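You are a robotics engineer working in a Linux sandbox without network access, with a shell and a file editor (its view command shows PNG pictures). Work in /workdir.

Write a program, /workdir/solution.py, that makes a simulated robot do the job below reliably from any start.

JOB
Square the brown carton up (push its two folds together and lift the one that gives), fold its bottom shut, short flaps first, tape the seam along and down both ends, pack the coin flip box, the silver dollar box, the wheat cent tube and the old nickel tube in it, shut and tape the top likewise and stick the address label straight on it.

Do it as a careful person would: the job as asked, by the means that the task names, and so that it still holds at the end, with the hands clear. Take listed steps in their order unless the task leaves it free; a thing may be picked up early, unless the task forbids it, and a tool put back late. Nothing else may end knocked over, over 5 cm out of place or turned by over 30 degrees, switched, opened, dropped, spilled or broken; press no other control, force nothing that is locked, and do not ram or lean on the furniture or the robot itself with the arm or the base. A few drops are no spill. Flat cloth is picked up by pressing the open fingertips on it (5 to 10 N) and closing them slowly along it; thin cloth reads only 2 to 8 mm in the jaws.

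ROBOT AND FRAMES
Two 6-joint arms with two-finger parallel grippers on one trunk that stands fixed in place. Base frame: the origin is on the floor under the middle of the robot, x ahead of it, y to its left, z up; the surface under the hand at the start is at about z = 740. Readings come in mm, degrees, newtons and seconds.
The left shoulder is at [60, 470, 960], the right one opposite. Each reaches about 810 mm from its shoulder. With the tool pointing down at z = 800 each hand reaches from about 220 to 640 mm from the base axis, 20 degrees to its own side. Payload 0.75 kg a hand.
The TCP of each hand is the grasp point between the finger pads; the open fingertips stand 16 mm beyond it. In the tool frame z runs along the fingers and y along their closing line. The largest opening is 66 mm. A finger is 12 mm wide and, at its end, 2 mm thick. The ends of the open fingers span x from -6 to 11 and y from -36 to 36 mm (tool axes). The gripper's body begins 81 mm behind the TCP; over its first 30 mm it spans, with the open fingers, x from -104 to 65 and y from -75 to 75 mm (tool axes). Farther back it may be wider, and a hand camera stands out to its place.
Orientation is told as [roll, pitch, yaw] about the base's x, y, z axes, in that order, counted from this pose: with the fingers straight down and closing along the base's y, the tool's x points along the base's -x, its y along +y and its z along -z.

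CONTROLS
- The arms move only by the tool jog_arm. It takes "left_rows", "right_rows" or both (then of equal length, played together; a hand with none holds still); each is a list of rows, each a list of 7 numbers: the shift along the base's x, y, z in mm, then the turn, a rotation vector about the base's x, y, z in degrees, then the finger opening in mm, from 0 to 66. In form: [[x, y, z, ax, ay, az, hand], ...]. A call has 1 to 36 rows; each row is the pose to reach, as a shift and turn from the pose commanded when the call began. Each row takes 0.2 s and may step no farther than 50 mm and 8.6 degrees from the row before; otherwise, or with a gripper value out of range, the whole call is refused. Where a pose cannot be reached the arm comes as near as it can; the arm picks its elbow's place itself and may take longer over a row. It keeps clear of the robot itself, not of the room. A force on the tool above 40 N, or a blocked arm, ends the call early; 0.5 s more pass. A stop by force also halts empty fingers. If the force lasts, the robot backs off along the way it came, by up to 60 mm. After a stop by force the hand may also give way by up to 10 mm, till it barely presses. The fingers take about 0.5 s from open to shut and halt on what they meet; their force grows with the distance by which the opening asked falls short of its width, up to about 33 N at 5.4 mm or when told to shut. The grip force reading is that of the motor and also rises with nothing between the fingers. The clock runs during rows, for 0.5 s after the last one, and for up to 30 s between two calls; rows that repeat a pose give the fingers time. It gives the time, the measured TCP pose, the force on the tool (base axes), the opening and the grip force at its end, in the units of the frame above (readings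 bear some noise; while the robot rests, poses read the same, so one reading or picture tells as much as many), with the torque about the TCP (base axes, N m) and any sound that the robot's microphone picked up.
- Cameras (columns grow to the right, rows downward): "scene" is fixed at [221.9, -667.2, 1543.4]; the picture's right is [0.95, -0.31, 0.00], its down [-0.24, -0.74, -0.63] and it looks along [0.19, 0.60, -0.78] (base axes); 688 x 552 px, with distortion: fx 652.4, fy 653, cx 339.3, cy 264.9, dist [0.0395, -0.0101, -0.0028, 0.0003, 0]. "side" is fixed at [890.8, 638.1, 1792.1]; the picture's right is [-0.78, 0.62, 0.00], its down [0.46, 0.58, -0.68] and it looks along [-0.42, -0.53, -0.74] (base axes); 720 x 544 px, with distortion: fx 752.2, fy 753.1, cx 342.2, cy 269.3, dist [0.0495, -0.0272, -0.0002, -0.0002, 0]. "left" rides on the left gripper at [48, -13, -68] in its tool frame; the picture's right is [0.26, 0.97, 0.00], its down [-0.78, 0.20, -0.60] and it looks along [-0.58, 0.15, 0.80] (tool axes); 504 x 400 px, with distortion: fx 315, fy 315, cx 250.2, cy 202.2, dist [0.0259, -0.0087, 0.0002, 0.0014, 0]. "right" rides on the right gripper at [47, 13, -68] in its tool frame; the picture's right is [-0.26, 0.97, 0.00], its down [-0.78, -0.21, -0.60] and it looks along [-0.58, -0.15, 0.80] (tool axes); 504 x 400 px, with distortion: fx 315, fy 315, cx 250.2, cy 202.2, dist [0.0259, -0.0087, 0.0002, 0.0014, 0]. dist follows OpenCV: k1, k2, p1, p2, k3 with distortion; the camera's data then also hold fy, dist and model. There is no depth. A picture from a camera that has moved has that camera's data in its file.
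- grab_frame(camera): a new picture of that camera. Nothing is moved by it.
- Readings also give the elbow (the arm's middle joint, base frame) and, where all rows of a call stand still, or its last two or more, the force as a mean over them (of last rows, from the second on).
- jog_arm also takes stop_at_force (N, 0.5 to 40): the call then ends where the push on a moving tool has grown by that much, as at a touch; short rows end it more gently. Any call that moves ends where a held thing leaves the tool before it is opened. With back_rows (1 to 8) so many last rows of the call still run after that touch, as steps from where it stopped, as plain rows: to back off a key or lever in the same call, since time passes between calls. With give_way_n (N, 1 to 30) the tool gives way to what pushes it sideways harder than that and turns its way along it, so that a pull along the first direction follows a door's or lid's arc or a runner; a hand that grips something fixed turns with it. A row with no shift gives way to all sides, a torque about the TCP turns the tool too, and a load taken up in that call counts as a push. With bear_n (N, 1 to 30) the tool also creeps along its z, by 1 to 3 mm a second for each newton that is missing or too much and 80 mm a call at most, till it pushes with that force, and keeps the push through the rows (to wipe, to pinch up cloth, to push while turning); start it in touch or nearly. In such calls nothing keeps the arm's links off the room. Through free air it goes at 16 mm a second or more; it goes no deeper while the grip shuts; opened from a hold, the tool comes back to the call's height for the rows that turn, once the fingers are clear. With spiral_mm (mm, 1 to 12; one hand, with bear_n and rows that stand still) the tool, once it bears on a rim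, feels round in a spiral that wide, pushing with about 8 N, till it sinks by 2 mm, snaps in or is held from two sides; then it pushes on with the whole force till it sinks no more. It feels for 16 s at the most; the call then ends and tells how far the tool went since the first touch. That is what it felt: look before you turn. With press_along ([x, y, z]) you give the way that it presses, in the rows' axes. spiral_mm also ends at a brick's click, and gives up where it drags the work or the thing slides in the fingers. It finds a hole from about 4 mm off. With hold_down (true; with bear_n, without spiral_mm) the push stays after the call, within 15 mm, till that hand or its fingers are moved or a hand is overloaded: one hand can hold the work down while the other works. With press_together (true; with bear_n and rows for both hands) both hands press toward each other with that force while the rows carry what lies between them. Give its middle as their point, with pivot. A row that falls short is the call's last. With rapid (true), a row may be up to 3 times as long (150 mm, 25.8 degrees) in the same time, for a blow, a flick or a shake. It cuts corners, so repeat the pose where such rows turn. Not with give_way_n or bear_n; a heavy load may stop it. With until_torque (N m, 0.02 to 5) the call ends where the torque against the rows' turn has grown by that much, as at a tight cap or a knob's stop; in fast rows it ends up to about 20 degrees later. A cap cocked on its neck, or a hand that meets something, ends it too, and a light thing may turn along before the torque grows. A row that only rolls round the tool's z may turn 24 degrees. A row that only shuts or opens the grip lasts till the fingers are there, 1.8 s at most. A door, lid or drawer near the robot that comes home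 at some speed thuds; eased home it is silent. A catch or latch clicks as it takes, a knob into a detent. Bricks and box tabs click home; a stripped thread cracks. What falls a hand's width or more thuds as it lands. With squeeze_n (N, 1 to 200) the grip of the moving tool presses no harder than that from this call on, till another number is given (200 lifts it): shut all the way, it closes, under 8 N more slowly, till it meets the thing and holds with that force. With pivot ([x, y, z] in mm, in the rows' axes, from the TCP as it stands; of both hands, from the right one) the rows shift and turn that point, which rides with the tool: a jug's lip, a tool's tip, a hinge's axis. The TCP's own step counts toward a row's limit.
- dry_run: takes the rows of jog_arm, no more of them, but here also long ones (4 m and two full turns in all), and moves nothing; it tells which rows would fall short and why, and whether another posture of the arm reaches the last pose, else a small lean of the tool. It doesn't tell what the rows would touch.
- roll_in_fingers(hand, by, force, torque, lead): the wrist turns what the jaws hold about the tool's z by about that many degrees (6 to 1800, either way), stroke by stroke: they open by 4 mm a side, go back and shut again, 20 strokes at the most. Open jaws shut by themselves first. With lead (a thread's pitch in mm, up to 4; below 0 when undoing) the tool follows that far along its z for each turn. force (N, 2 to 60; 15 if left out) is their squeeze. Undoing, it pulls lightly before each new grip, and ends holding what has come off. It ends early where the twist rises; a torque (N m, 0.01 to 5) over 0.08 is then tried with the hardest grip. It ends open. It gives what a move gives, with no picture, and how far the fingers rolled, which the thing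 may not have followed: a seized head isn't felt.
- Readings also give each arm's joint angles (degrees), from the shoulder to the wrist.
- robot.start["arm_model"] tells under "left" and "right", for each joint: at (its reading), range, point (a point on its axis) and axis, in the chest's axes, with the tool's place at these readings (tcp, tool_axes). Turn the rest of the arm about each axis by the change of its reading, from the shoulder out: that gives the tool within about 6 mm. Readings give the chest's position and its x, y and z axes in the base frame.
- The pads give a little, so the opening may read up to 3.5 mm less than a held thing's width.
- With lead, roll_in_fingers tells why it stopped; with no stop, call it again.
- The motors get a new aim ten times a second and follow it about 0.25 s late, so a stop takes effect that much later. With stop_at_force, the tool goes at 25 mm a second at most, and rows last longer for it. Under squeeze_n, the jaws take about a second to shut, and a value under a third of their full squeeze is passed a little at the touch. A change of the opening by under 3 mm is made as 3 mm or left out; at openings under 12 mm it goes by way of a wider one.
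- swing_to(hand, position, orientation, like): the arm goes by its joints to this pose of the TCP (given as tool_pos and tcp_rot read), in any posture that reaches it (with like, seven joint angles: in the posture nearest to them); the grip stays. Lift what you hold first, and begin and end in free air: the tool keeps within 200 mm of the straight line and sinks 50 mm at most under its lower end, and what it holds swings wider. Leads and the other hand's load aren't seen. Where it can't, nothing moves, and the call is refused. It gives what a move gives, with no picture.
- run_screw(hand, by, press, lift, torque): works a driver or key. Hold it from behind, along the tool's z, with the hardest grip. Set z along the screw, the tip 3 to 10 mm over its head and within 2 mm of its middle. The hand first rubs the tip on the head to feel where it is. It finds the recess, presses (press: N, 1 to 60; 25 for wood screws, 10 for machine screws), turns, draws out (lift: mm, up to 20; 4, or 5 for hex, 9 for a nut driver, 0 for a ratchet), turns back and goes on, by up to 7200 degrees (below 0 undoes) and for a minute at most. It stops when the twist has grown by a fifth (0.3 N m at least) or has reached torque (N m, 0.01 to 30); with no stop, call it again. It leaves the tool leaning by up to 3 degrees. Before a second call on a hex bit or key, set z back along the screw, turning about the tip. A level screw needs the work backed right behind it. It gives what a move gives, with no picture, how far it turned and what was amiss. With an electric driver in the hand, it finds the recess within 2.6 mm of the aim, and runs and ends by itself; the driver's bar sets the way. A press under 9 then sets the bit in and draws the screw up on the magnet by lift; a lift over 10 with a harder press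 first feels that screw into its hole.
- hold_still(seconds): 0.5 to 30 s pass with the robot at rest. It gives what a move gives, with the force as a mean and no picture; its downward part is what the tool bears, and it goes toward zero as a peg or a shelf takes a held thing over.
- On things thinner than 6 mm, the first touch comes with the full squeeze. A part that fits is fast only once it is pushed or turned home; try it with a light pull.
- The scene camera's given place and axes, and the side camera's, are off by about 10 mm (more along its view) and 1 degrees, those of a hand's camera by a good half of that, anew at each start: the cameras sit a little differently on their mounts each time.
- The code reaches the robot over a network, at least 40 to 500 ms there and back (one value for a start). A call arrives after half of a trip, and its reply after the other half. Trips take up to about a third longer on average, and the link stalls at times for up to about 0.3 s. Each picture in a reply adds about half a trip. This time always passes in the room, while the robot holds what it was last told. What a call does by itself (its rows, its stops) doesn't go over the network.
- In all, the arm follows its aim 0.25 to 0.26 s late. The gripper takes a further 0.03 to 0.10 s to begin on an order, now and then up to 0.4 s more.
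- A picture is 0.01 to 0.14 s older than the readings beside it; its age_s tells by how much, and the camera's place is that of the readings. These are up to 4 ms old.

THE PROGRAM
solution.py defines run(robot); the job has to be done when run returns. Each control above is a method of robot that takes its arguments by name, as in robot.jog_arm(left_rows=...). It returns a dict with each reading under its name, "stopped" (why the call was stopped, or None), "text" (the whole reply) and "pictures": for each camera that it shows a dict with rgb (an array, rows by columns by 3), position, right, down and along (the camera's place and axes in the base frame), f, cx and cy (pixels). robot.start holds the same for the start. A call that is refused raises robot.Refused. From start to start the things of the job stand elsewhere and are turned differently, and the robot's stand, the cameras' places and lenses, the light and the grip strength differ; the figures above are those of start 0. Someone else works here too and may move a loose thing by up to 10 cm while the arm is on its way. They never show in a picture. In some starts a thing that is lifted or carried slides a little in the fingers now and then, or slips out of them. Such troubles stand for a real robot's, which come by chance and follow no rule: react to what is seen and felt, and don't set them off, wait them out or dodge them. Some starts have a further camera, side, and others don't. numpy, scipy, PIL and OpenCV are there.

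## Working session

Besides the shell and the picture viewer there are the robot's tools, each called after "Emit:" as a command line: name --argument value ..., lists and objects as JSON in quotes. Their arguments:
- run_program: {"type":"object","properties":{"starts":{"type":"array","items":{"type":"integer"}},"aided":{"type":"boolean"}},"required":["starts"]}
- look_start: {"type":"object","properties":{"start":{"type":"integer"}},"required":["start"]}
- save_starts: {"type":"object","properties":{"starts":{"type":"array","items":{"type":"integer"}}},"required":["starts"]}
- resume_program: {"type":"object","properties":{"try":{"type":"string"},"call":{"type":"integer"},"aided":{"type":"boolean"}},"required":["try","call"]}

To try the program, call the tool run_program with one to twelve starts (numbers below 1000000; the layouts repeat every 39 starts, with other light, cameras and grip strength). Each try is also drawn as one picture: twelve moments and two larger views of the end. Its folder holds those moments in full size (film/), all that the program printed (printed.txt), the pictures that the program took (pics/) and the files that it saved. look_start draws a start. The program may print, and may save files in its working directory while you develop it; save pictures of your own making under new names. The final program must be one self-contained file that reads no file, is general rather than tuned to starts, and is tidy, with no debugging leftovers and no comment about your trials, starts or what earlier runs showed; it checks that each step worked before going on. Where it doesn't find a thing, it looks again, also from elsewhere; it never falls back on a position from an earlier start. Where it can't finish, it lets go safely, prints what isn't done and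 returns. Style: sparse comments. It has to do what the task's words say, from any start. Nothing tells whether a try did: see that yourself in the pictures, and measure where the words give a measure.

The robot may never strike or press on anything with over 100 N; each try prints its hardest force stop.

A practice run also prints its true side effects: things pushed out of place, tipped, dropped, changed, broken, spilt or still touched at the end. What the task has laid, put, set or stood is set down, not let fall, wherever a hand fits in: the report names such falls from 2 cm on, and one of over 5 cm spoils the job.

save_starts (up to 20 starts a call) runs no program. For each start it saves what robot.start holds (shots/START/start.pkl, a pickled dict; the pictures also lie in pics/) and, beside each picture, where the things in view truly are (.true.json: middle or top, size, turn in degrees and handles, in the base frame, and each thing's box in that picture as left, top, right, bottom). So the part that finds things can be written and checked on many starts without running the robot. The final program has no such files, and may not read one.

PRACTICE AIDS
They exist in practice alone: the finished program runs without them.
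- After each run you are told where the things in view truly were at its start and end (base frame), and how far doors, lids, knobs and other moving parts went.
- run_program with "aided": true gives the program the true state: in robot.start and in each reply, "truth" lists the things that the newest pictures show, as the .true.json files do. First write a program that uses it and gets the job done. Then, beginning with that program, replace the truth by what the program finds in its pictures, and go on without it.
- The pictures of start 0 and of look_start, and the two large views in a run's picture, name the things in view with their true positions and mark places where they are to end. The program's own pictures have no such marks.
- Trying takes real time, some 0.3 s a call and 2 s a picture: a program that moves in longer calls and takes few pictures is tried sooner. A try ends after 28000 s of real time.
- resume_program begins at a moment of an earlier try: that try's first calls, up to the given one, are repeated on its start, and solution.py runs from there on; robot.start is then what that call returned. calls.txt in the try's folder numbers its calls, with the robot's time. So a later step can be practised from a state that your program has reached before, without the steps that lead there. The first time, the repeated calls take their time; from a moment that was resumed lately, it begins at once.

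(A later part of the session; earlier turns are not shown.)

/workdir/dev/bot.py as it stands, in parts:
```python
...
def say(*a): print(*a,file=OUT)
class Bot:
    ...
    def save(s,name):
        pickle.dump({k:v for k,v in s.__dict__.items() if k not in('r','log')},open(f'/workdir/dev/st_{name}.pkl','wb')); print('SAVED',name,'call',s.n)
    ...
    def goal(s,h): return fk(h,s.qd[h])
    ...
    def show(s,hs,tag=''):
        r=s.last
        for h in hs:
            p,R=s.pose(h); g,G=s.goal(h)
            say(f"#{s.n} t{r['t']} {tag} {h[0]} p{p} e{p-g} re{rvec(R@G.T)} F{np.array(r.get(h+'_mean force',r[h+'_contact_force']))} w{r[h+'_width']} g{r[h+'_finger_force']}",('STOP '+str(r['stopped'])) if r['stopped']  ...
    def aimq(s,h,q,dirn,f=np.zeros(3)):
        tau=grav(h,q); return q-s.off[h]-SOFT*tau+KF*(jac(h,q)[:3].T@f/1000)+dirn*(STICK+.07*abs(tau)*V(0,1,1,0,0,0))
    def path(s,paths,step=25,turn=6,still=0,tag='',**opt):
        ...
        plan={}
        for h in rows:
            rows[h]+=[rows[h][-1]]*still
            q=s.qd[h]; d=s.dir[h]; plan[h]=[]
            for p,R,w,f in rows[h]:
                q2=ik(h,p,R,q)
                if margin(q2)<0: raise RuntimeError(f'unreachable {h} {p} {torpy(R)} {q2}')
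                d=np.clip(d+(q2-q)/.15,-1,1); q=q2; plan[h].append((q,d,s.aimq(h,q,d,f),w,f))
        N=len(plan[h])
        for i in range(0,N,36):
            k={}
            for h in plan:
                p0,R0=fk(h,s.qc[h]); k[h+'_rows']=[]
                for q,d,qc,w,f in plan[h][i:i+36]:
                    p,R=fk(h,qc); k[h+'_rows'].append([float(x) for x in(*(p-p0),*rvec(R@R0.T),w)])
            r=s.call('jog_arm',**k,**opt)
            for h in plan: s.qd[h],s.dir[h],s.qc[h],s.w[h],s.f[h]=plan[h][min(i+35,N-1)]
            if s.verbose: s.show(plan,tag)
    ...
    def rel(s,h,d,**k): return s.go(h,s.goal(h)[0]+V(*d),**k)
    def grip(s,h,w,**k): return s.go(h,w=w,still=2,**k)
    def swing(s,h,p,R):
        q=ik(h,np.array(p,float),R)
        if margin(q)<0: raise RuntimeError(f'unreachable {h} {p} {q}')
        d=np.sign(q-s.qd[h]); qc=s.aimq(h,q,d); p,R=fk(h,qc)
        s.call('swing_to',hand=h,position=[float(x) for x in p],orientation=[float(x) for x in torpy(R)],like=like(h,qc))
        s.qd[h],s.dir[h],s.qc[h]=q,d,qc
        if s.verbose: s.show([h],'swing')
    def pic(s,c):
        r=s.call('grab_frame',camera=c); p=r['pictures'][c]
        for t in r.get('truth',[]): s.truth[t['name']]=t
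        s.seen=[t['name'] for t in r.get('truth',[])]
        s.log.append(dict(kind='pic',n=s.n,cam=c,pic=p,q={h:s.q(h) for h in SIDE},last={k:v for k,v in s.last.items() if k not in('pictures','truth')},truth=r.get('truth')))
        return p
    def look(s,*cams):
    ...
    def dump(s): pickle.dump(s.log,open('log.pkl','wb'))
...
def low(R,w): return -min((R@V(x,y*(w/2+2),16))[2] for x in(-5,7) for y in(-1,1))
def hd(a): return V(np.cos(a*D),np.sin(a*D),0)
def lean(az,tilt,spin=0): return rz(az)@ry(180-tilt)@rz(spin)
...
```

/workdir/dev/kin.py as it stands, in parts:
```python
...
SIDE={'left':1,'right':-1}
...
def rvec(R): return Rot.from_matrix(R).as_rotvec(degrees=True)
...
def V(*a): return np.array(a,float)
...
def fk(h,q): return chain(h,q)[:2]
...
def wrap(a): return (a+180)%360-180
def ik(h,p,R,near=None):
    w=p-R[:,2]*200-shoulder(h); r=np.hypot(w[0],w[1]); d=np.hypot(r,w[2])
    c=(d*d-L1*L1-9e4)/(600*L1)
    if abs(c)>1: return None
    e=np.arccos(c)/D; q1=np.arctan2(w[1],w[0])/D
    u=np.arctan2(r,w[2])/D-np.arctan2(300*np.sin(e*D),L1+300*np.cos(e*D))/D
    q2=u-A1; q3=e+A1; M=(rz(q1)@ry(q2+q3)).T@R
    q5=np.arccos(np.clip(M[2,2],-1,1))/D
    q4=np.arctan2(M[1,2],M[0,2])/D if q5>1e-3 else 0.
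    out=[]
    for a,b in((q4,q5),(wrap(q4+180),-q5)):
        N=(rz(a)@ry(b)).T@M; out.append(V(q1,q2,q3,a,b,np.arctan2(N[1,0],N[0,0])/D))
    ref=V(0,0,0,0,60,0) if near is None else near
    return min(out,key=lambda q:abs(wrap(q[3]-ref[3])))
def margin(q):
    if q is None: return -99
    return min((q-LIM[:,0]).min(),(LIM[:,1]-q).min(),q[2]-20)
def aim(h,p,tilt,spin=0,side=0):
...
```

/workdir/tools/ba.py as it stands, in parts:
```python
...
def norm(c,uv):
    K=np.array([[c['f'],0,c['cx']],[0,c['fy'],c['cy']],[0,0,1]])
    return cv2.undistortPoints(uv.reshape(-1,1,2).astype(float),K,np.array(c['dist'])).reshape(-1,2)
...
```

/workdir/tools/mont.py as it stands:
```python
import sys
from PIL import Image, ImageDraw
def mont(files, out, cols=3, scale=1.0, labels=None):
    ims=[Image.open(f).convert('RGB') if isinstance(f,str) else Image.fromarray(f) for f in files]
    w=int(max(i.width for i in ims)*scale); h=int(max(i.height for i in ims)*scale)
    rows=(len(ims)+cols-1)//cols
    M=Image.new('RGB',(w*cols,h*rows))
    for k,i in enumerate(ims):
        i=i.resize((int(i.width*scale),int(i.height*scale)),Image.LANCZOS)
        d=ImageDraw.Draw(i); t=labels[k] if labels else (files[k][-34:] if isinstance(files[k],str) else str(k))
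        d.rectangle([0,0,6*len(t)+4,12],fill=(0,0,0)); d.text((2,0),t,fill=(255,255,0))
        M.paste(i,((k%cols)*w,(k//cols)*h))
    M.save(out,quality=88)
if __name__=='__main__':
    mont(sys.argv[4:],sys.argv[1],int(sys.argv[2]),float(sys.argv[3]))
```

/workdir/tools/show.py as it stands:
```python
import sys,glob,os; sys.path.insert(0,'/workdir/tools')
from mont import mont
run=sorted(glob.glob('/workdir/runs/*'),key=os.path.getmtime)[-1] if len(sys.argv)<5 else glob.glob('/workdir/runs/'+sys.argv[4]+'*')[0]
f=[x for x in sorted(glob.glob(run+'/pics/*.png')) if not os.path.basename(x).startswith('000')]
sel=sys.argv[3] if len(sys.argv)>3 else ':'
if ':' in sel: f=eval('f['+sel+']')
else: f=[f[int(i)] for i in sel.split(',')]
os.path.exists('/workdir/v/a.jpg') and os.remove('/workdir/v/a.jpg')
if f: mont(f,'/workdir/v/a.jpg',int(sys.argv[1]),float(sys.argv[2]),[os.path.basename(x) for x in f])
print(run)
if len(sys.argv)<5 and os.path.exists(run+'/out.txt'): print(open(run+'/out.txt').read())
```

Emit:
run_program --starts '[0]' --aided true

```text
start 0: the program crashed; ended at 14 s after 9 calls; force stops 0; side effects: tape gun is still touched; picture: runs/017_start0/film.png
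truly, at the start (base frame, mm): brown carton middle [442.0, -169.0, 742.0], turned -94.0 degrees; coin flip box middle [390.0, 138.0, 768.0], turned -101.0 degrees; brown carton inside top [400.0, -166.0, 818.0], turned -94.0 degrees; silver dollar box middle [300.0, 156.0, 761.0], turned -101.0 degrees; wheat cent tube middle [376.0, 288.0, 762.0], turned -101.0 degrees; old nickel tube middle [364.0, 229.0, 762.0], turned -101.0 degrees; address label middle [564.0, 96.0, 815.0], turned -111.0 degrees; goods board middle [360.0, 207.0, 744.0], turned -101.0 degrees; brown carton left bottom flap middle [362.0, -129.0, 748.0], turned to 0.0 degrees (shut 90.0, open 0.0); brown carton front bottom flap middle [356.0, -164.0, 742.0], turned to 0.0 degrees (shut 90.0, open 0.0); brown carton left wall middle [444.0, -134.0, 748.0], turned to 2.0 degrees (shut 90.0, open 0.0); brown carton back bottom flap middle [347.0, -313.0, 751.0], turned to 0.0 degrees (shut 90.0, open 0.0); brown carton back wall middle [433.0, -319.0, 751.0], turned to 178.0 degrees (shut 90.0, open 0.0); label feeder middle [588.0, 87.0, 777.0], turned -111.0 degrees; brown carton left top flap middle [526.0, -139.0, 748.0], turned to 0.0 degrees (shut 90.0, open 0.0); brown carton right bottom flap middle [348.0, -349.0, 744.0], turned to -0.0 degrees (shut 90.0, open 0.0)
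truly, at the end (base frame, mm): brown carton middle [442.0, -169.0, 742.0], turned -94.0 degrees; coin flip box middle [390.0, 138.0, 768.0], turned -101.0 degrees; brown carton inside top [400.0, -166.0, 818.0], turned -94.0 degrees; silver dollar box middle [300.0, 156.0, 761.0], turned -101.0 degrees; wheat cent tube middle [376.0, 288.0, 762.0], turned -101.0 degrees; old nickel tube middle [364.0, 229.0, 762.0], turned -101.0 degrees; address label middle [564.0, 96.0, 815.0], turned -111.0 degrees; red tape gun middle [464.0, -576.0, 913.0], turned 18.0 degrees; goods board middle [360.0, 207.0, 744.0], turned -101.0 degrees; brown carton right wall middle [431.0, -354.0, 744.0], turned to 2.0 degrees (shut 90.0, open 0.0); brown carton right top flap middle [513.0, -359.0, 744.0], turned to -0.0 degrees (shut 90.0, open 0.0); brown carton back wall middle [433.0, -319.0, 751.0], turned to 178.0 degrees (shut 90.0, open 0.0); brown carton back top flap middle [519.0, -324.0, 751.0], turned to 0.0 degrees (shut 90.0, open 0.0); brown carton back bottom flap middle [347.0, -313.0, 751.0], turned to 0.0 degrees (shut 90.0, open 0.0); label feeder middle [588.0, 87.0, 777.0], turned -111.0 degrees; brown carton left bottom flap middle [362.0, -129.0, 748.0], turned to 0.0 degrees (shut 90.0, open 0.0)
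truly, parts that move: brown carton left bottom flap turns from 90 (shut) to 0 (open) degrees: 0 at the start, 0 to 0 on the way, 0 at the end; brown carton front bottom flap turns from 90 (shut) to 0 (open) degrees: 0 at the start, 0 to 0 on the way, 0 at the end; brown carton left wall turns from 90 (shut) to 0 (open) degrees: 2 at the start, 2 to 2 on the way, 2 at the end; brown carton back bottom flap turns from 90 (shut) to 0 (open) degrees: 0 at the start, 0 to 0 on the way, 0 at the end; brown carton back wall turns from 90 (shut) to 0 (open) degrees: 178 at the start, 178 to 178 on the way, 178 at the end; brown carton left top flap turns from 90 (shut) to 0 (open) degrees: 0 at the start, 0 to 0 on the way, 0 at the end; brown carton right bottom flap turns from 90 (shut) to 0 (open) degrees: -0 at the start, -0 to -0 on the way, -0 at the end; brown carton right wall turns from 90 (shut) to 0 (open) degrees: 2 at the start, 2 to 2 on the way, 2 at the end
Traceback (most recent call last):
  File "solution.py", line 16, in run
    b.path({'right':[(V(450,-450,1000),R,0),P]},step=20,still=2); b.look('side','scene')
    ~~~~~~^^^^^^^^^^^^^^^^^^^^^^^^^^^^^^^^^^^^^^^^^^^^^^^^^^^^^^
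  File "/workdir/dev/bot.py", line 53, in path
    if margin(q2)<0: raise RuntimeError(f'unreachable {h} {p} {torpy(R)} {q2}')
                     ^^^^^^^^^^^^^^^^^^^^^^^^^^^^^^^^^^^^^^^^^^^^^^^^^^^^^^^^^^
RuntimeError: unreachable right [ 553.4 -346.1 1003.3] [-79.   27.6 108.1] [  14.8    7.7  127.3 -176.9   35.3   59.8]
```

```bash
cd /workdir; python3 tools/show.py 3 .75 0,2,3,4,5,6 | cut -c1-300
```

```text
Traceback (most recent call last):
  File "/workdir/tools/show.py", line 7, in <module>
    else: f=[f[int(i)] for i in sel.split(',')]
             ~^^^^^^^^
IndexError: list index out of range
```

View /workdir/v/a.jpg

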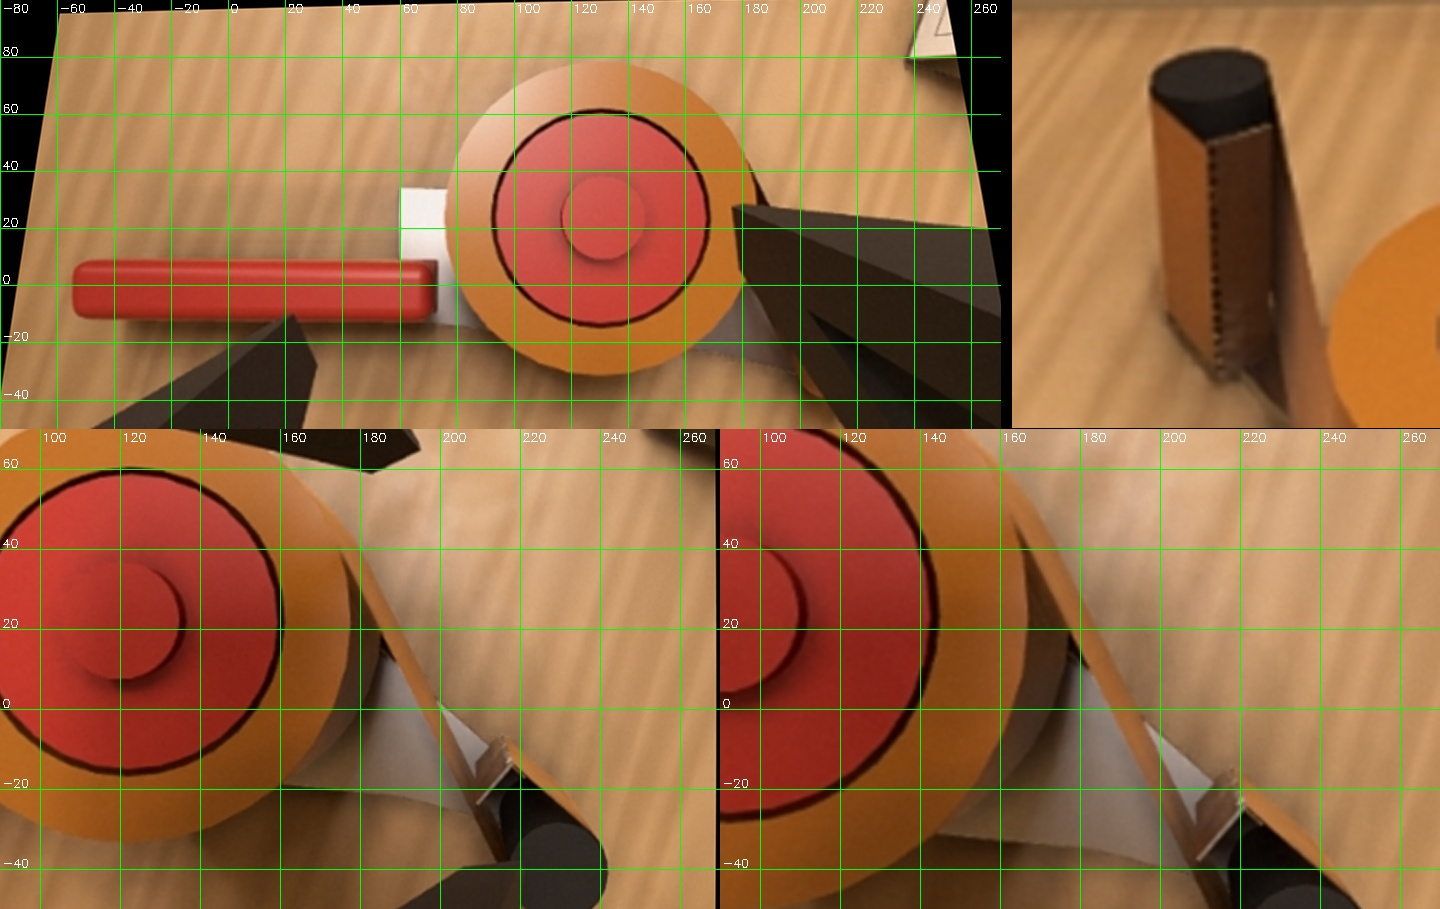

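```bash
cd /workdir; cut -c1-200 runs/017_start0/out.txt; python3 - <<'E'
s=open('tools/show.py').read()
s=s.replace("os.path.exists('/workdir/v/a.jpg') and os.remove('/workdir/v/a.jpg')\n","")
s=s.replace("sel=sys.argv","os.path.exists('/workdir/v/a.jpg') and os.remove('/workdir/v/a.jpg')\nsel=sys.argv")
s=s.replace("f=[f[int(i)] for i in sel.split(',')]","f=[f[int(i)] for i in sel.split(',') if -len(f)<=int(i)<len(f)]")
open('tools/show.py','w').write(s)
s=open('dev/bot.py').read()
s=s.replace("""        N=len(plan[h])
        for i in range(0,N,36):""","""        return s.play(plan,tag,**opt)
    def jmove(s,h,*qs,step=35,turn=7,tag='jm',still=0):
        q=s.qd[h]; d=s.dir[h]; plan=[]; s.f=getattr(s,'f',{h:np.zeros(3) for h in SIDE})
        for q1 in qs:
            q0=q; P=[fk(h,q0+(q1-q0)*t) for t in np.linspace(0,1,21)]
            n=int(np.ceil(max(1,abs(q1-q0).max()/turn,20*max(max(np.linalg.norm(a[0]-b[0])/step,np.linalg.norm(rvec(a[1]@b[1].T))/turn) for a,b in zip(P,P[1:])))))
            for k in range(1,n+1):
                q2=q0+(q1-q0)*k/n; d=np.clip(d+(q2-q)/.15,-1,1); q=q2; plan.append((q,d,s.aimq(h,q,d),s.w[h],np.zeros(3)))
        s.play({h:plan+plan[-1:]*still},tag); say('  qerr',s.q(h)-s.qd[h])
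    def play(s,plan,tag='',**opt):
        N=len(list(plan.values())[0])
        for i in range(0,N,36):""")
open('dev/bot.py','w').write(s)
E
cat > solution.py <<'E'
import sys; sys.path.insert(0,'/workdir/dev')
from bot import *
def run(robot):
    b=Bot(robot,0)
    u=hd(16); v=np.cross(Z,u); H=V(379,-621,769)
    R=lean(16,0,180); p=H+48*u; p[2]=760
    q=ik('right',V(*p[:2],950),R); say(q); b.jmove('right',q)
    b.path({'right':[(p+50*Z,R,50),(p,R)]},still=2)
    b.look('right'); b.grip('right',0); b.look('side')
    b.path({'right':[(p+20*Z,R,0)]},step=5,still=2); b.look('side')
    b.path({'right':[(p+220*Z,R,0)]},step=15,still=2); b.look('side','right')
    RO=V((233-48),31.5,-9)
    def gun(roller,az,al):
        n=hd(az); s=hd(az+90); uu=s*np.cos(al*D)+Z*np.sin(al*D); R=np.stack([uu,np.cross(n,uu),n],1)
        return roller-R@RO,R,0
    P=gun(V(480,-250,860),45,-60); q=ik('right',*P[:2]); say(P[0],q)
    b.jmove('right',q,still=2); b.look('side','scene','right')
    b.save('g')
    b.dump()
E
```

```text
#1 t6.6  r p[ 424.6 -608.4  767.3] e[-0.5 -0.6  7.3] re[ 0.8 -0.6  0. ] F[ 0.8 -0.5  1.6] w50.0 g0.1 
#2 LOOK brown carton[442, -169, 742] y-94 t0, bb=0, bt=0, bw=178, rb=-0, rt=-0, rw=2, red tape gun[464, -579, 769] y16 t0 intool [47.3  0.5 -2.4] [-46.   17.4  -0.9]
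#3 t8.2  r p[ 424.1 -608.3  766.6] e[-1.  -0.5  6.6] re[ 0.9 -0.4 -0.1] F[-0.3 -0.   3.3] w21.8 g33.4 
#4 LOOK brown carton[442, -169, 742] y-94 t0, bb=0, bt=0, bw=178, rb=-0, rt=-0, rw=2, red tape gun[464, -578, 769] y16 t0 intool [47.3  2.4 -2.9] [-46.7  18.2  -1.6]
#5 t10.2  r p[ 419.  -605.9  781.2] e[-6.1  1.9  1.2] re[ 1.5  0.9 -0.2] F[ 0.2 -0.3 -7.8] w21.8 g32.7 
#6 LOOK brown carton[442, -169, 742] y-94 t0, bb=0, bt=0, bw=178, rb=-0, rt=-0, rw=2, red tape gun[459, -575, 781] y17 t4 intool [45.7  0.5 -5.4] [-46.9  18.9   0.3]
#7 t13.3  r p[ 422.9 -607.   921.6] e[-2.2  0.7  1.6] re[1.4 0.7 0.3] F[ 0.7 -0.2 -7.9] w21.8 g32.5 
#9 LOOK brown carton[442, -169, 742] y-94 t0, bb=0, bt=0, bw=178, rb=-0, rt=-0, rw=2, red tape gun[464, -576, 913] y18 t14 intool [ 42.9  -0.6 -13.2] [-48.2  18.1   8.9]
[ 591.1 -308.3 1004.5] [   3.    23.2  110.5  -52.5  -57.6 -115. ]
```

Emit:
run_program --starts '[0]' --aided true

```text
start 0: the program ran to its end; ended at 20 s after 14 calls; force stops 0; side effects: tape gun is still touched; picture: runs/018_start0/film.png
truly, at the start (base frame, mm): brown carton middle [442.0, -169.0, 742.0], turned -94.0 degrees; coin flip box middle [390.0, 138.0, 768.0], turned -101.0 degrees; brown carton inside top [400.0, -166.0, 818.0], turned -94.0 degrees; silver dollar box middle [300.0, 156.0, 761.0], turned -101.0 degrees; wheat cent tube middle [376.0, 288.0, 762.0], turned -101.0 degrees; old nickel tube middle [364.0, 229.0, 762.0], turned -101.0 degrees; address label middle [564.0, 96.0, 815.0], turned -111.0 degrees; goods board middle [360.0, 207.0, 744.0], turned -101.0 degrees; brown carton left bottom flap middle [362.0, -129.0, 748.0], turned to 0.0 degrees (shut 90.0, open 0.0); brown carton front bottom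 flap middle [356.0, -164.0, 742.0], turned to 0.0 degrees (shut 90.0, open 0.0); brown carton left wall middle [444.0, -134.0, 748.0], turned to 2.0 degrees (shut 90.0, open 0.0); brown carton back bottom flap middle [347.0, -313.0, 751.0], turned to 0.0 degrees (shut 90.0, open 0.0); brown carton back wall middle [433.0, -319.0, 751.0], turned to 178.0 degrees (shut 90.0, open 0.0); label feeder middle [588.0, 87.0, 777.0], turned -111.0 degrees; brown carton left top flap middle [526.0, -139.0, 748.0], turned to 0.0 degrees (shut 90.0, open 0.0); brown carton right bottom flap middle [348.0, -349.0, 744.0], turned to -0.0 degrees (shut 90.0, open 0.0)
truly, at the end (base frame, mm): brown carton middle [442.0, -169.0, 742.0], turned -94.0 degrees; coin flip box middle [390.0, 138.0, 768.0], turned -101.0 degrees; brown carton inside top [400.0, -166.0, 818.0], turned -94.0 degrees; silver dollar box middle [300.0, 156.0, 761.0], turned -101.0 degrees; wheat cent tube middle [376.0, 288.0, 762.0], turned -101.0 degrees; old nickel tube middle [364.0, 229.0, 762.0], turned -101.0 degrees; address label middle [564.0, 96.0, 815.0], turned -111.0 degrees; red tape gun middle [601.0, -525.0, 947.0], turned 91.0 degrees; goods board middle [360.0, 207.0, 744.0], turned -101.0 degrees; brown carton back top flap middle [519.0, -324.0, 751.0], turned to 0.0 degrees (shut 90.0, open 0.0); brown carton right wall middle [431.0, -354.0, 744.0], turned to 2.0 degrees (shut 90.0, open 0.0); carton leaflet middle [716.0, -247.0, 873.0], turned -92.0 degrees; brown carton back wall middle [433.0, -319.0, 751.0], turned to 178.0 degrees (shut 90.0, open 0.0); label feeder middle [588.0, 87.0, 777.0], turned -111.0 degrees; brown carton left bottom flap middle [362.0, -129.0, 748.0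], turned to 0.0 degrees (shut 90.0, open 0.0); brown carton right bottom flap middle [348.0, -349.0, 744.0], turned to -0.0 degrees (shut 90.0, open 0.0)
truly, parts that move: brown carton left bottom flap turns from 90 (shut) to 0 (open) degrees: 0 at the start, 0 to 0 on the way, 0 at the end; brown carton front bottom flap turns from 90 (shut) to 0 (open) degrees: 0 at the start, 0 to 0 on the way, 0 at the end; brown carton left wall turns from 90 (shut) to 0 (open) degrees: 2 at the start, 2 to 2 on the way, 2 at the end; brown carton back bottom flap turns from 90 (shut) to 0 (open) degrees: 0 at the start, 0 to 0 on the way, 0 at the end; brown carton back wall turns from 90 (shut) to 0 (open) degrees: 178 at the start, 178 to 178 on the way, 178 at the end; brown carton left top flap turns from 90 (shut) to 0 (open) degrees: 0 at the start, 0 to 0 on the way, 0 at the end; brown carton right bottom flap turns from 90 (shut) to 0 (open) degrees: -0 at the start, -0 to -0 on the way, -0 at the end; brown carton right wall turns from 90 (shut) to 0 (open) degrees: 2 at the start, 2 to 2 on the way, 2 at the end
SAVED g call 14
```

```bash
cd /workdir; python3 tools/show.py 3 .75 0,3,4,5,6,7 | cut -c1-300
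```

```text
/workdir/runs/018_start0
[-20.7   9.   99.8   0.   71.2 143.3]
#1 t5.5 jm r p[ 425.3 -607.   956.9] e[0.2 0.8 6.9] re[-1.1  0.5  0.2] F[ 4.5 -2.   0.2] w66.0 g0.1 
  qerr [ 0.7 -0.4 -0.9 -1.3  1.4  0.9]
#2 t8.1  r p[ 424.3 -607.8  767.8] e[-0.9  0.   7.8] re[-1.2  0.2  0. ] F[ 0.9 -0.2  1.7] w50.0 g0.0 
#3 LOOK brown carton[442, -169, 742] y-94 t0, bb=0, bt=0, bw=178, rb=-0, rt=-0, rw=2, red tape gun[464, -579, 769] y16 t0 intool [-47.2   0.2  -0.8] [ 46.1 -16.6  -1.9]
#4 t9.7  r p[ 423.8 -607.7  767.7] e[-1.4  0.   7.7] re[-1.   0.2 -0.3] F[-0.8  0.3  4. ] w21.8 g32.9 
#5 LOOK brown carton[442, -169, 742] y-94 t0, bb=0, bt=0, bw=178, rb=-0, rt=-0, rw=2, red tape gun[463, -578, 769] y16 t0 intool [-47.1  -1.5  -0.9] [ 45.8 -18.   -2. ]
#6 t11.7  r p[ 418.7 -606.6  780.8] e[-6.4  1.2  0.8] re[-1.   1.8 -0.4] F[ 1.1 -0.5 -8.1] w21.8 g33.2 
#7 LOOK brown carton[442, -169, 742] y-94 t0, bb=0, bt=0, bw=178, rb=-0, rt=-0, rw=2, red tape gun[458, -576, 780] y16 t2 intool [-47.4  -0.4  -0.6] [ 46.1 -18.9  -1. ]
#8 t15.7  r p[ 423.2 -607.7  981.3] e[-2.   0.1  1.3] re[-1.   1.6  0.1] F[ 1.3 -0.3 -7.2] w21.8 g33.3 
#10 LOOK brown carton[442, -169, 742] y-94 t0, bb=0, bt=0, bw=178, rb=-0, rt=-0, rw=2, red tape gun[462, -578, 981] y16 t2 intool [-47.1   0.3  -0.3] [ 45.5 -17.8  -1.3]
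[ 571.1 -328.3 1004.5] [  0.   20.5 115.5 -54.3 -60.5  64.4]
#11 t19.7 jm r p[ 609.3 -564.5  973.3] e[  38.2 -236.1  -31.2] re[ 28.1  43.3 -63.1] F[-1.1  0.9 -2.1] w21.8 g33.1  right hand out of reach, approached as far as the arm can: row 15 (row 15: the arm can't take that pose from this posture; short by 6.0 mm and 2.0 degrees)
  qerr [-9.4 -6.2 -8.7 15.8 62.5 43.5]
#14 LOOK brown carton[442, -169, 742] y-94 t0, bt=0, bw=178, lb=0, rb=-0, rt=-0, rw=2, red tape gun[601, -525, 947] y91 t58 intool [-48.2   1.8   1. ] [ 45.8 -14.8   1.1]
```

View /workdir/v/a.jpg

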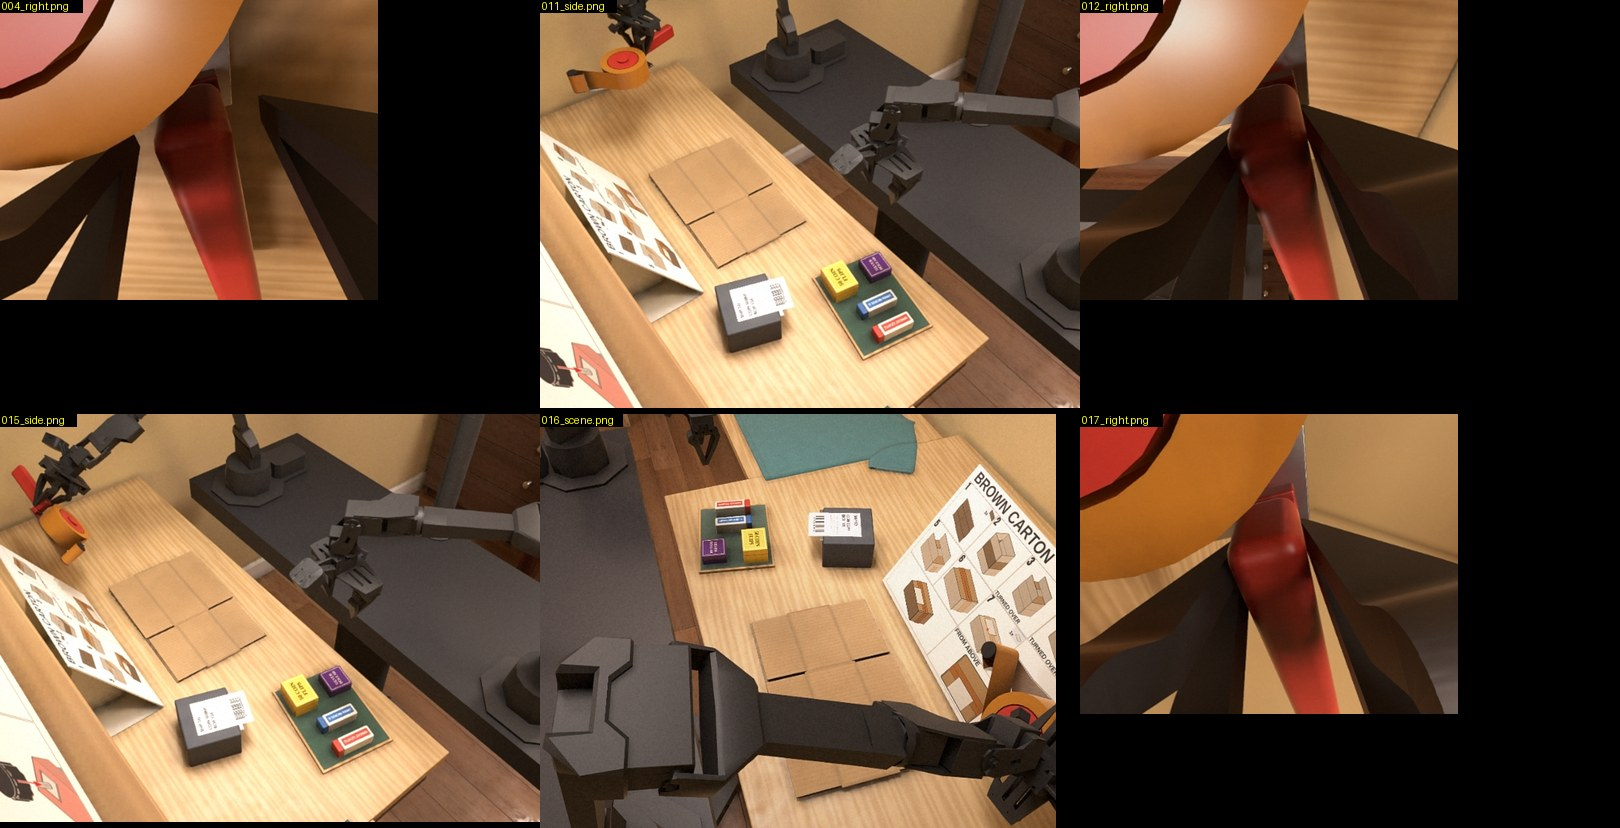

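```bash
cd /workdir; python3 - <<'E'
s=open('dev/kin.py').read()
s=s.replace("    return min(out,key=lambda q:abs(wrap(q[3]-ref[3])))","    return out[0]")
s=s.replace("q[2]-20)","q[2]-20,q[4]-8)")
open('dev/kin.py','w').write(s)
E
cat > solution.py <<'E'
import sys; sys.path.insert(0,'/workdir/dev')
from bot import *
def run(robot):
    b=Bot(robot,0)
    u=hd(16); v=np.cross(Z,u); H=V(379,-621,769)
    R=lean(16,0,0); p=H+52*u; p[2]=760
    b.swing('right',V(*p[:2],950),R)
    b.path({'right':[(p+50*Z,R,50),(p,R)]},still=2)
    b.look('right'); b.grip('right',0); b.look('side')
    b.path({'right':[(p+20*Z,R,0)]},step=5,still=2); b.look('side')
    b.path({'right':[(p+260*Z,R,0)]},step=15,still=2); b.look('side','right')
    RO=V(-(233-52),-31.5,-9)
    def gun(roller,az,al):
        n=hd(az); s=hd(az+90); uu=s*np.cos(al*D)+Z*np.sin(al*D); R=np.stack([-uu,np.cross(n,-uu),n],1)
        return roller-R@RO,R,0
    P=gun(V(450,-290,830),70,-90); q=ik('right',*P[:2]); say(P[0],q)
    b.jmove('right',q,still=2); b.look('side','scene','right')
    RL=lean(-70,30)
    b.swing('left',V(400,-60,850),RL); b.path({'left':[(V(400,-90,770),RL,60),(V(400,-90,748+low(RL,60)),RL,60)]},still=1)
    b.path({'left':[(*b.goal('left'),60,-Z*12)]},still=2); b.look('side','left')
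    b.save('g')
    b.dump()
E
```

```text
(no output)
```

Emit:
run_program --starts '[0]' --aided true

```text
start 0: the program ran to its end; ended at 25 s after 19 calls; force stops 0; side effects: swap carton left bottom is still touched; tape gun is still touched; picture: runs/019_start0/film.png
truly, at the start (base frame, mm): brown carton middle [442.0, -169.0, 742.0], turned -94.0 degrees; coin flip box middle [390.0, 138.0, 768.0], turned -101.0 degrees; brown carton inside top [400.0, -166.0, 818.0], turned -94.0 degrees; silver dollar box middle [300.0, 156.0, 761.0], turned -101.0 degrees; wheat cent tube middle [376.0, 288.0, 762.0], turned -101.0 degrees; old nickel tube middle [364.0, 229.0, 762.0], turned -101.0 degrees; address label middle [564.0, 96.0, 815.0], turned -111.0 degrees; goods board middle [360.0, 207.0, 744.0], turned -101.0 degrees; brown carton left bottom flap middle [362.0, -129.0, 748.0], turned to 0.0 degrees (shut 90.0, open 0.0); brown carton front bottom flap middle [356.0, -164.0, 742.0], turned to 0.0 degrees (shut 90.0, open 0.0); brown carton left wall middle [444.0, -134.0, 748.0], turned to 2.0 degrees (shut 90.0, open 0.0); brown carton back bottom flap middle [347.0, -313.0, 751.0], turned to 0.0 degrees (shut 90.0, open 0.0); brown carton back wall middle [433.0, -319.0, 751.0], turned to 178.0 degrees (shut 90.0, open 0.0); label feeder middle [588.0, 87.0, 777.0], turned -111.0 degrees; brown carton left top flap middle [526.0, -139.0, 748.0], turned to 0.0 degrees (shut 90.0, open 0.0); brown carton right bottom flap middle [348.0, -349.0, 744.0], turned to -0.0 degrees (shut 90.0, open 0.0)
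truly, at the end (base frame, mm): brown carton middle [443.0, -171.0, 742.0], turned -94.0 degrees; coin flip box middle [390.0, 138.0, 768.0], turned -101.0 degrees; brown carton inside top [401.0, -168.0, 818.0], turned -94.0 degrees; silver dollar box middle [300.0, 156.0, 761.0], turned -101.0 degrees; wheat cent tube middle [376.0, 288.0, 762.0], turned -101.0 degrees; old nickel tube middle [364.0, 229.0, 762.0], turned -101.0 degrees; address label middle [564.0, 96.0, 815.0], turned -111.0 degrees; brown carton left bottom flap middle [363.0, -130.0, 748.0], turned to 0.3 degrees (shut 90.0, open 0.0); brown carton left wall middle [445.0, -136.0, 748.0], turned to 2.0 degrees (shut 90.0, open 0.0); red tape gun middle [501.0, -289.0, 966.0], turned 73.0 degrees; brown carton front bottom flap middle [357.0, -165.0, 742.0], turned to 0.0 degrees (shut 90.0, open 0.0); brown carton left top flap middle [528.0, -141.0, 748.0], turned to 0.0 degrees (shut 90.0, open 0.0); brown carton front top flap middle [529.0, -176.0, 742.0], turned to 0.0 degrees (shut 90.0, open 0.0); brown carton back bottom flap middle [348.0, -315.0, 751.0], turned to 0.0 degrees (shut 90.0, open 0.0); brown carton back wall middle [434.0, -320.0, 751.0], turned to 178.0 degrees (shut 90.0, open 0.0); label feeder middle [588.0, 87.0, 777.0], turned -111.0 degrees
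truly, parts that move: brown carton left bottom flap turns from 90 (shut) to 0 (open) degrees: 0 at the start, 0 to 0.4 on the way, 0.3 at the end; brown carton front bottom flap turns from 90 (shut) to 0 (open) degrees: 0 at the start, 0 to 0 on the way, 0 at the end; brown carton left wall turns from 90 (shut) to 0 (open) degrees: 2 at the start, 2 to 2 on the way, 2 at the end; brown carton back bottom flap turns from 90 (shut) to 0 (open) degrees: 0 at the start, 0 to 0 on the way, 0 at the end; brown carton back wall turns from 90 (shut) to 0 (open) degrees: 178 at the start, 178 to 178 on the way, 178 at the end; brown carton left top flap turns from 90 (shut) to 0 (open) degrees: 0 at the start, 0 to 0 on the way, 0 at the end; brown carton right bottom flap turns from 90 (shut) to 0 (open) degrees: -0 at the start, -0 to -0 on the way, -0 at the end; brown carton right wall turns from 90 (shut) to 0 (open) degrees: 2 at the start, 2 to 2 on the way, 2 at the end
SAVED g call 19
```

```bash
cd /workdir; python3 tools/show.py 3 .75 0,4,7,6,8,9 | cut -c1-300 | sed 's/brown carton.*red tape/red tape/'
```

```text
/workdir/runs/019_start0
#1 t2.2 swing r p[ 429.  -606.2  949.2] e[ 0.   0.4 -0.8] re[ 0.1  0.  -0.2] F[ 5.1 -2.2  0.1] w66.0 g0.1 
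#2 t4.8  r p[ 429.1 -607.6  761.2] e[ 0.1 -1.   1.2] re[-0.2 -0.2  0.2] F[ 0.8 -0.3  1.7] w50.0 g0.0 
#3 LOOK red tape gun[464, -579, 769] y16 t0 intool [51.8  1.1 -7.9] [-41.6  17.7  -7.8]
#4 t6.4  r p[ 428.9 -607.7  761. ] e[-0.1 -1.   1. ] re[-0.2 -0.2  0.2] F[-0.1 -0.   2.5] w21.8 g32.6 
#5 LOOK red tape gun[464, -578, 769] y16 t0 intool [51.6  1.1 -8.1] [-42.   18.6  -8. ]
#6 t8.4  r p[ 424.3 -605.8  775.1] e[-4.7  0.8 -4.9] re[0.3 1.  0.2] F[ 2.  -0.6 -8.2] w21.8 g33.0 
#7 LOOK red tape gun[460, -576, 780] y17 t4 intool [ 50.5  -0.  -11.2] [-42.6  18.7  -5.4]
#8 t12.8  r p[ 427.9 -607.1 1013.9] e[-1.1 -0.4 -6.1] re[0.1 1.1 0.4] F[ 1.3 -0.3 -6.3] w21.8 g33.1 
#10 LOOK red tape gun[465, -577, 1006] y18 t21 intool [ 43.4  -0.6 -25.3] [-44.2  18.3   7.2]
[ 482.7 -292.3 1011. ] [ -1.7  17.5 118.9 103.5  77.5  42.2]
#11 t18.8 jm r p[ 481.8 -292.8 1006. ] e[-0.9 -0.5 -5. ] re[-0.5  1.1  0.4] F[ 0.4 -0.6 -1.8] w21.8 g32.6 
  qerr [-0.1  0.3 -0.  -0.9 -0.2  0.8]
#14 LOOK red tape gun[502, -289, 967] y72 t112 intool [ 47.7   1.  -25.7] [-38.5  18.4  11. ]
#15 t21.0 swing l p[399.6 -60.  851. ] e[-0.4  0.   1. ] re[-0.1  0.   0.1] F[-3.7  5.3  0.1] w66.0 g0.2 
#16 t22.8  l p[400.9 -90.9 768.3] e[ 0.9 -0.9  2.9] re[-0.2 -0.1  0.1] F[-4.1  7.3  4. ] w59.8 g0.3 
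#17 t24.6  l p[401.4 -91.1 767.5] e[ 1.4 -1.1  2.1] re[-0.6  0.3  0.8] F[-3.   5.8 16.9] w60.2 g0.1 
#19 LOOK red tape gun[501, -289, 966] y73 t112 intool [ 47.9   0.3 -26. ] [-38.3  18.1  10.7]
```

View /workdir/v/a.jpg

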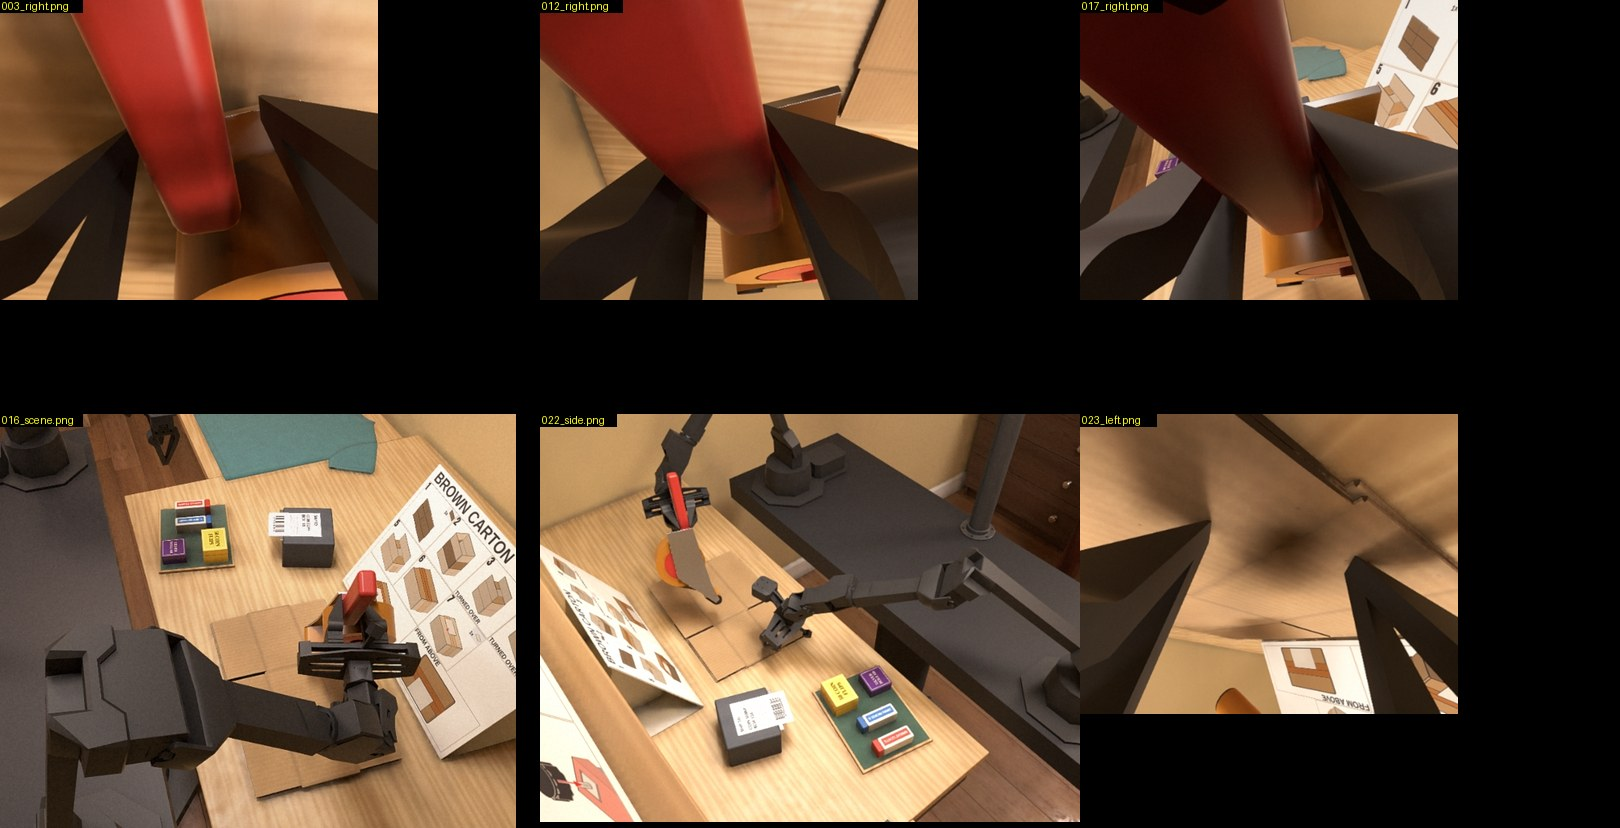

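```bash
cd /workdir; cat > solution.py <<'E'
import sys; sys.path.insert(0,'/workdir/dev')
from bot import *
def run(robot):
    b=Bot(robot,0); b.verbose=False
    def gun():
        b.pic('side'); return b.truth['red tape gun']
    b.swing('right',V(420,-600,950),lean(16,0))
    for spin,tilt,uu,z in((0,0,56,769),(0,18,58,765),(180,0,56,769),(180,25,58,766),(180,42,58,764),(180,42,56,772)):
        g=gun(); u=hd(g['yaw']); H=V(*g['handles'][0]); R=lean(g['yaw'],tilt,spin); p=H+uu*u; p[2]=z
        b.jmove('right',ik('right',p+120*Z,R))
        b.path({'right':[(p+50*Z,R,50),(p,R)]},still=2); b.grip('right',0,squeeze_n=200)
        b.path({'right':[(p+Z*3,R,0,Z*3),(p+50*Z,R,0,Z*3)]},step=10,still=4); o=[(b.last['right_finger_force'],gun()['tilt'])]
        for f in(29,25,21,17,13):
            if o[-1][1]>8: break
            b.path({'right':[(p+50*Z,R,0,Z*3)]},still=6,squeeze_n=f); o.append((b.last['right_finger_force'],gun()['tilt']))
        say(spin,tilt,uu,z,o,b.last['right_width'])
        b.path({'right':[(p+Z,R,0)]},step=10,still=1); b.grip('right',50); b.rel('right',(0,0,120))
    b.dump()
E
```

```text
(no output)
```

Emit:
run_program --starts '[0]' --aided true

```text
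start 0: the program crashed; ended at 89 s after 64 calls; force stops 1, the hardest at 42 N; side effects: none; picture: runs/020_start0/film.png
truly, at the start (base frame, mm): brown carton middle [442.0, -169.0, 742.0], turned -94.0 degrees; coin flip box middle [390.0, 138.0, 768.0], turned -101.0 degrees; brown carton inside top [400.0, -166.0, 818.0], turned -94.0 degrees; silver dollar box middle [300.0, 156.0, 761.0], turned -101.0 degrees; wheat cent tube middle [376.0, 288.0, 762.0], turned -101.0 degrees; old nickel tube middle [364.0, 229.0, 762.0], turned -101.0 degrees; address label middle [564.0, 96.0, 815.0], turned -111.0 degrees; goods board middle [360.0, 207.0, 744.0], turned -101.0 degrees; brown carton left bottom flap middle [362.0, -129.0, 748.0], turned to 0.0 degrees (shut 90.0, open 0.0); brown carton front bottom flap middle [356.0, -164.0, 742.0], turned to 0.0 degrees (shut 90.0, open 0.0); brown carton left wall middle [444.0, -134.0, 748.0], turned to 2.0 degrees (shut 90.0, open 0.0); brown carton back bottom flap middle [347.0, -313.0, 751.0], turned to 0.0 degrees (shut 90.0, open 0.0); brown carton back wall middle [433.0, -319.0, 751.0], turned to 178.0 degrees (shut 90.0, open 0.0); label feeder middle [588.0, 87.0, 777.0], turned -111.0 degrees; brown carton left top flap middle [526.0, -139.0, 748.0], turned to 0.0 degrees (shut 90.0, open 0.0); brown carton right bottom flap middle [348.0, -349.0, 744.0], turned to -0.0 degrees (shut 90.0, open 0.0)
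truly, at the end (base frame, mm): brown carton middle [442.0, -169.0, 742.0], turned -94.0 degrees; coin flip box middle [390.0, 138.0, 768.0], turned -101.0 degrees; brown carton inside top [400.0, -166.0, 818.0], turned -94.0 degrees; silver dollar box middle [300.0, 156.0, 761.0], turned -101.0 degrees; wheat cent tube middle [376.0, 288.0, 762.0], turned -101.0 degrees; old nickel tube middle [364.0, 229.0, 762.0], turned -101.0 degrees; address label middle [564.0, 96.0, 815.0], turned -111.0 degrees; red tape gun middle [484.0, -579.0, 769.0], turned 15.0 degrees; brown carton right wall middle [431.0, -354.0, 744.0], turned to 2.0 degrees (shut 90.0, open 0.0); brown carton right top flap middle [513.0, -359.0, 744.0], turned to -0.0 degrees (shut 90.0, open 0.0); brown carton right bottom flap middle [348.0, -349.0, 744.0], turned to -0.0 degrees (shut 90.0, open 0.0); goods board middle [360.0, 207.0, 744.0], turned -101.0 degrees; brown carton back wall middle [433.0, -319.0, 751.0], turned to 178.0 degrees (shut 90.0, open 0.0); brown carton back top flap middle [519.0, -324.0, 751.0], turned to 0.0 degrees (shut 90.0, open 0.0); brown carton back bottom flap middle [347.0, -313.0, 751.0], turned to 0.0 degrees (shut 90.0, open 0.0); label feeder middle [588.0, 87.0, 777.0], turned -111.0 degrees
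truly, parts that move: brown carton left bottom flap turns from 90 (shut) to 0 (open) degrees: 0 at the start, 0 to 0 on the way, 0 at the end; brown carton front bottom flap turns from 90 (shut) to 0 (open) degrees: 0 at the start, 0 to 0 on the way, 0 at the end; brown carton left wall turns from 90 (shut) to 0 (open) degrees: 2 at the start, 2 to 2 on the way, 2 at the end; brown carton back bottom flap turns from 90 (shut) to 0 (open) degrees: 0 at the start, 0 to 0 on the way, 0 at the end; brown carton back wall turns from 90 (shut) to 0 (open) degrees: 178 at the start, 178 to 178 on the way, 178 at the end; brown carton left top flap turns from 90 (shut) to 0 (open) degrees: 0 at the start, 0 to 0 on the way, 0 at the end; brown carton right bottom flap turns from 90 (shut) to 0 (open) degrees: -0 at the start, -0 to -0 on the way, -0 at the end; brown carton right wall turns from 90 (shut) to 0 (open) degrees: 2 at the start, 2 to 2 on the way, 2 at the end
Traceback (most recent call last):
  File "solution.py", line 11, in run
    b.path({'right':[(p+50*Z,R,50),(p,R)]},still=2); b.grip('right',0,squeeze_n=200)
    ~~~~~~^^^^^^^^^^^^^^^^^^^^^^^^^^^^^^^^^^^^^^^^^
  File "/workdir/dev/bot.py", line 55, in path
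    return s.play(plan,tag,**opt)
           ~~~~~~^^^^^^^^^^^^^^^^
  File "/workdir/dev/bot.py", line 78, in play
    if not opt: raise RuntimeError(r['stopped'])
                ^^^^^^^^^^^^^^^^^^^^^^^^^^^^^^^^
RuntimeError: stopped in row 7 (right hand): the force on the tool passed its limit at 42 N (the readings are from after the stop); the commanded pose is now the measured one
```

```bash
cd /workdir; grep -v qerr runs/020*/out.txt
```

```text
0 0 56 769 [(33.1, 2), (32.5, 1), (32.6, 1), (20.4, 16)] 21.8
0 18 58 765 [(33.0, 1), (33.1, 1), (33.1, 1), (19.9, 16)] 21.8
180 0 56 769 [(32.8, 1), (33.2, 0), (32.8, 0), (20.0, 16)] 21.8
180 25 58 766 [(32.9, 0), (33.2, 0), (33.2, 0), (20.1, 16)] 21.8
```

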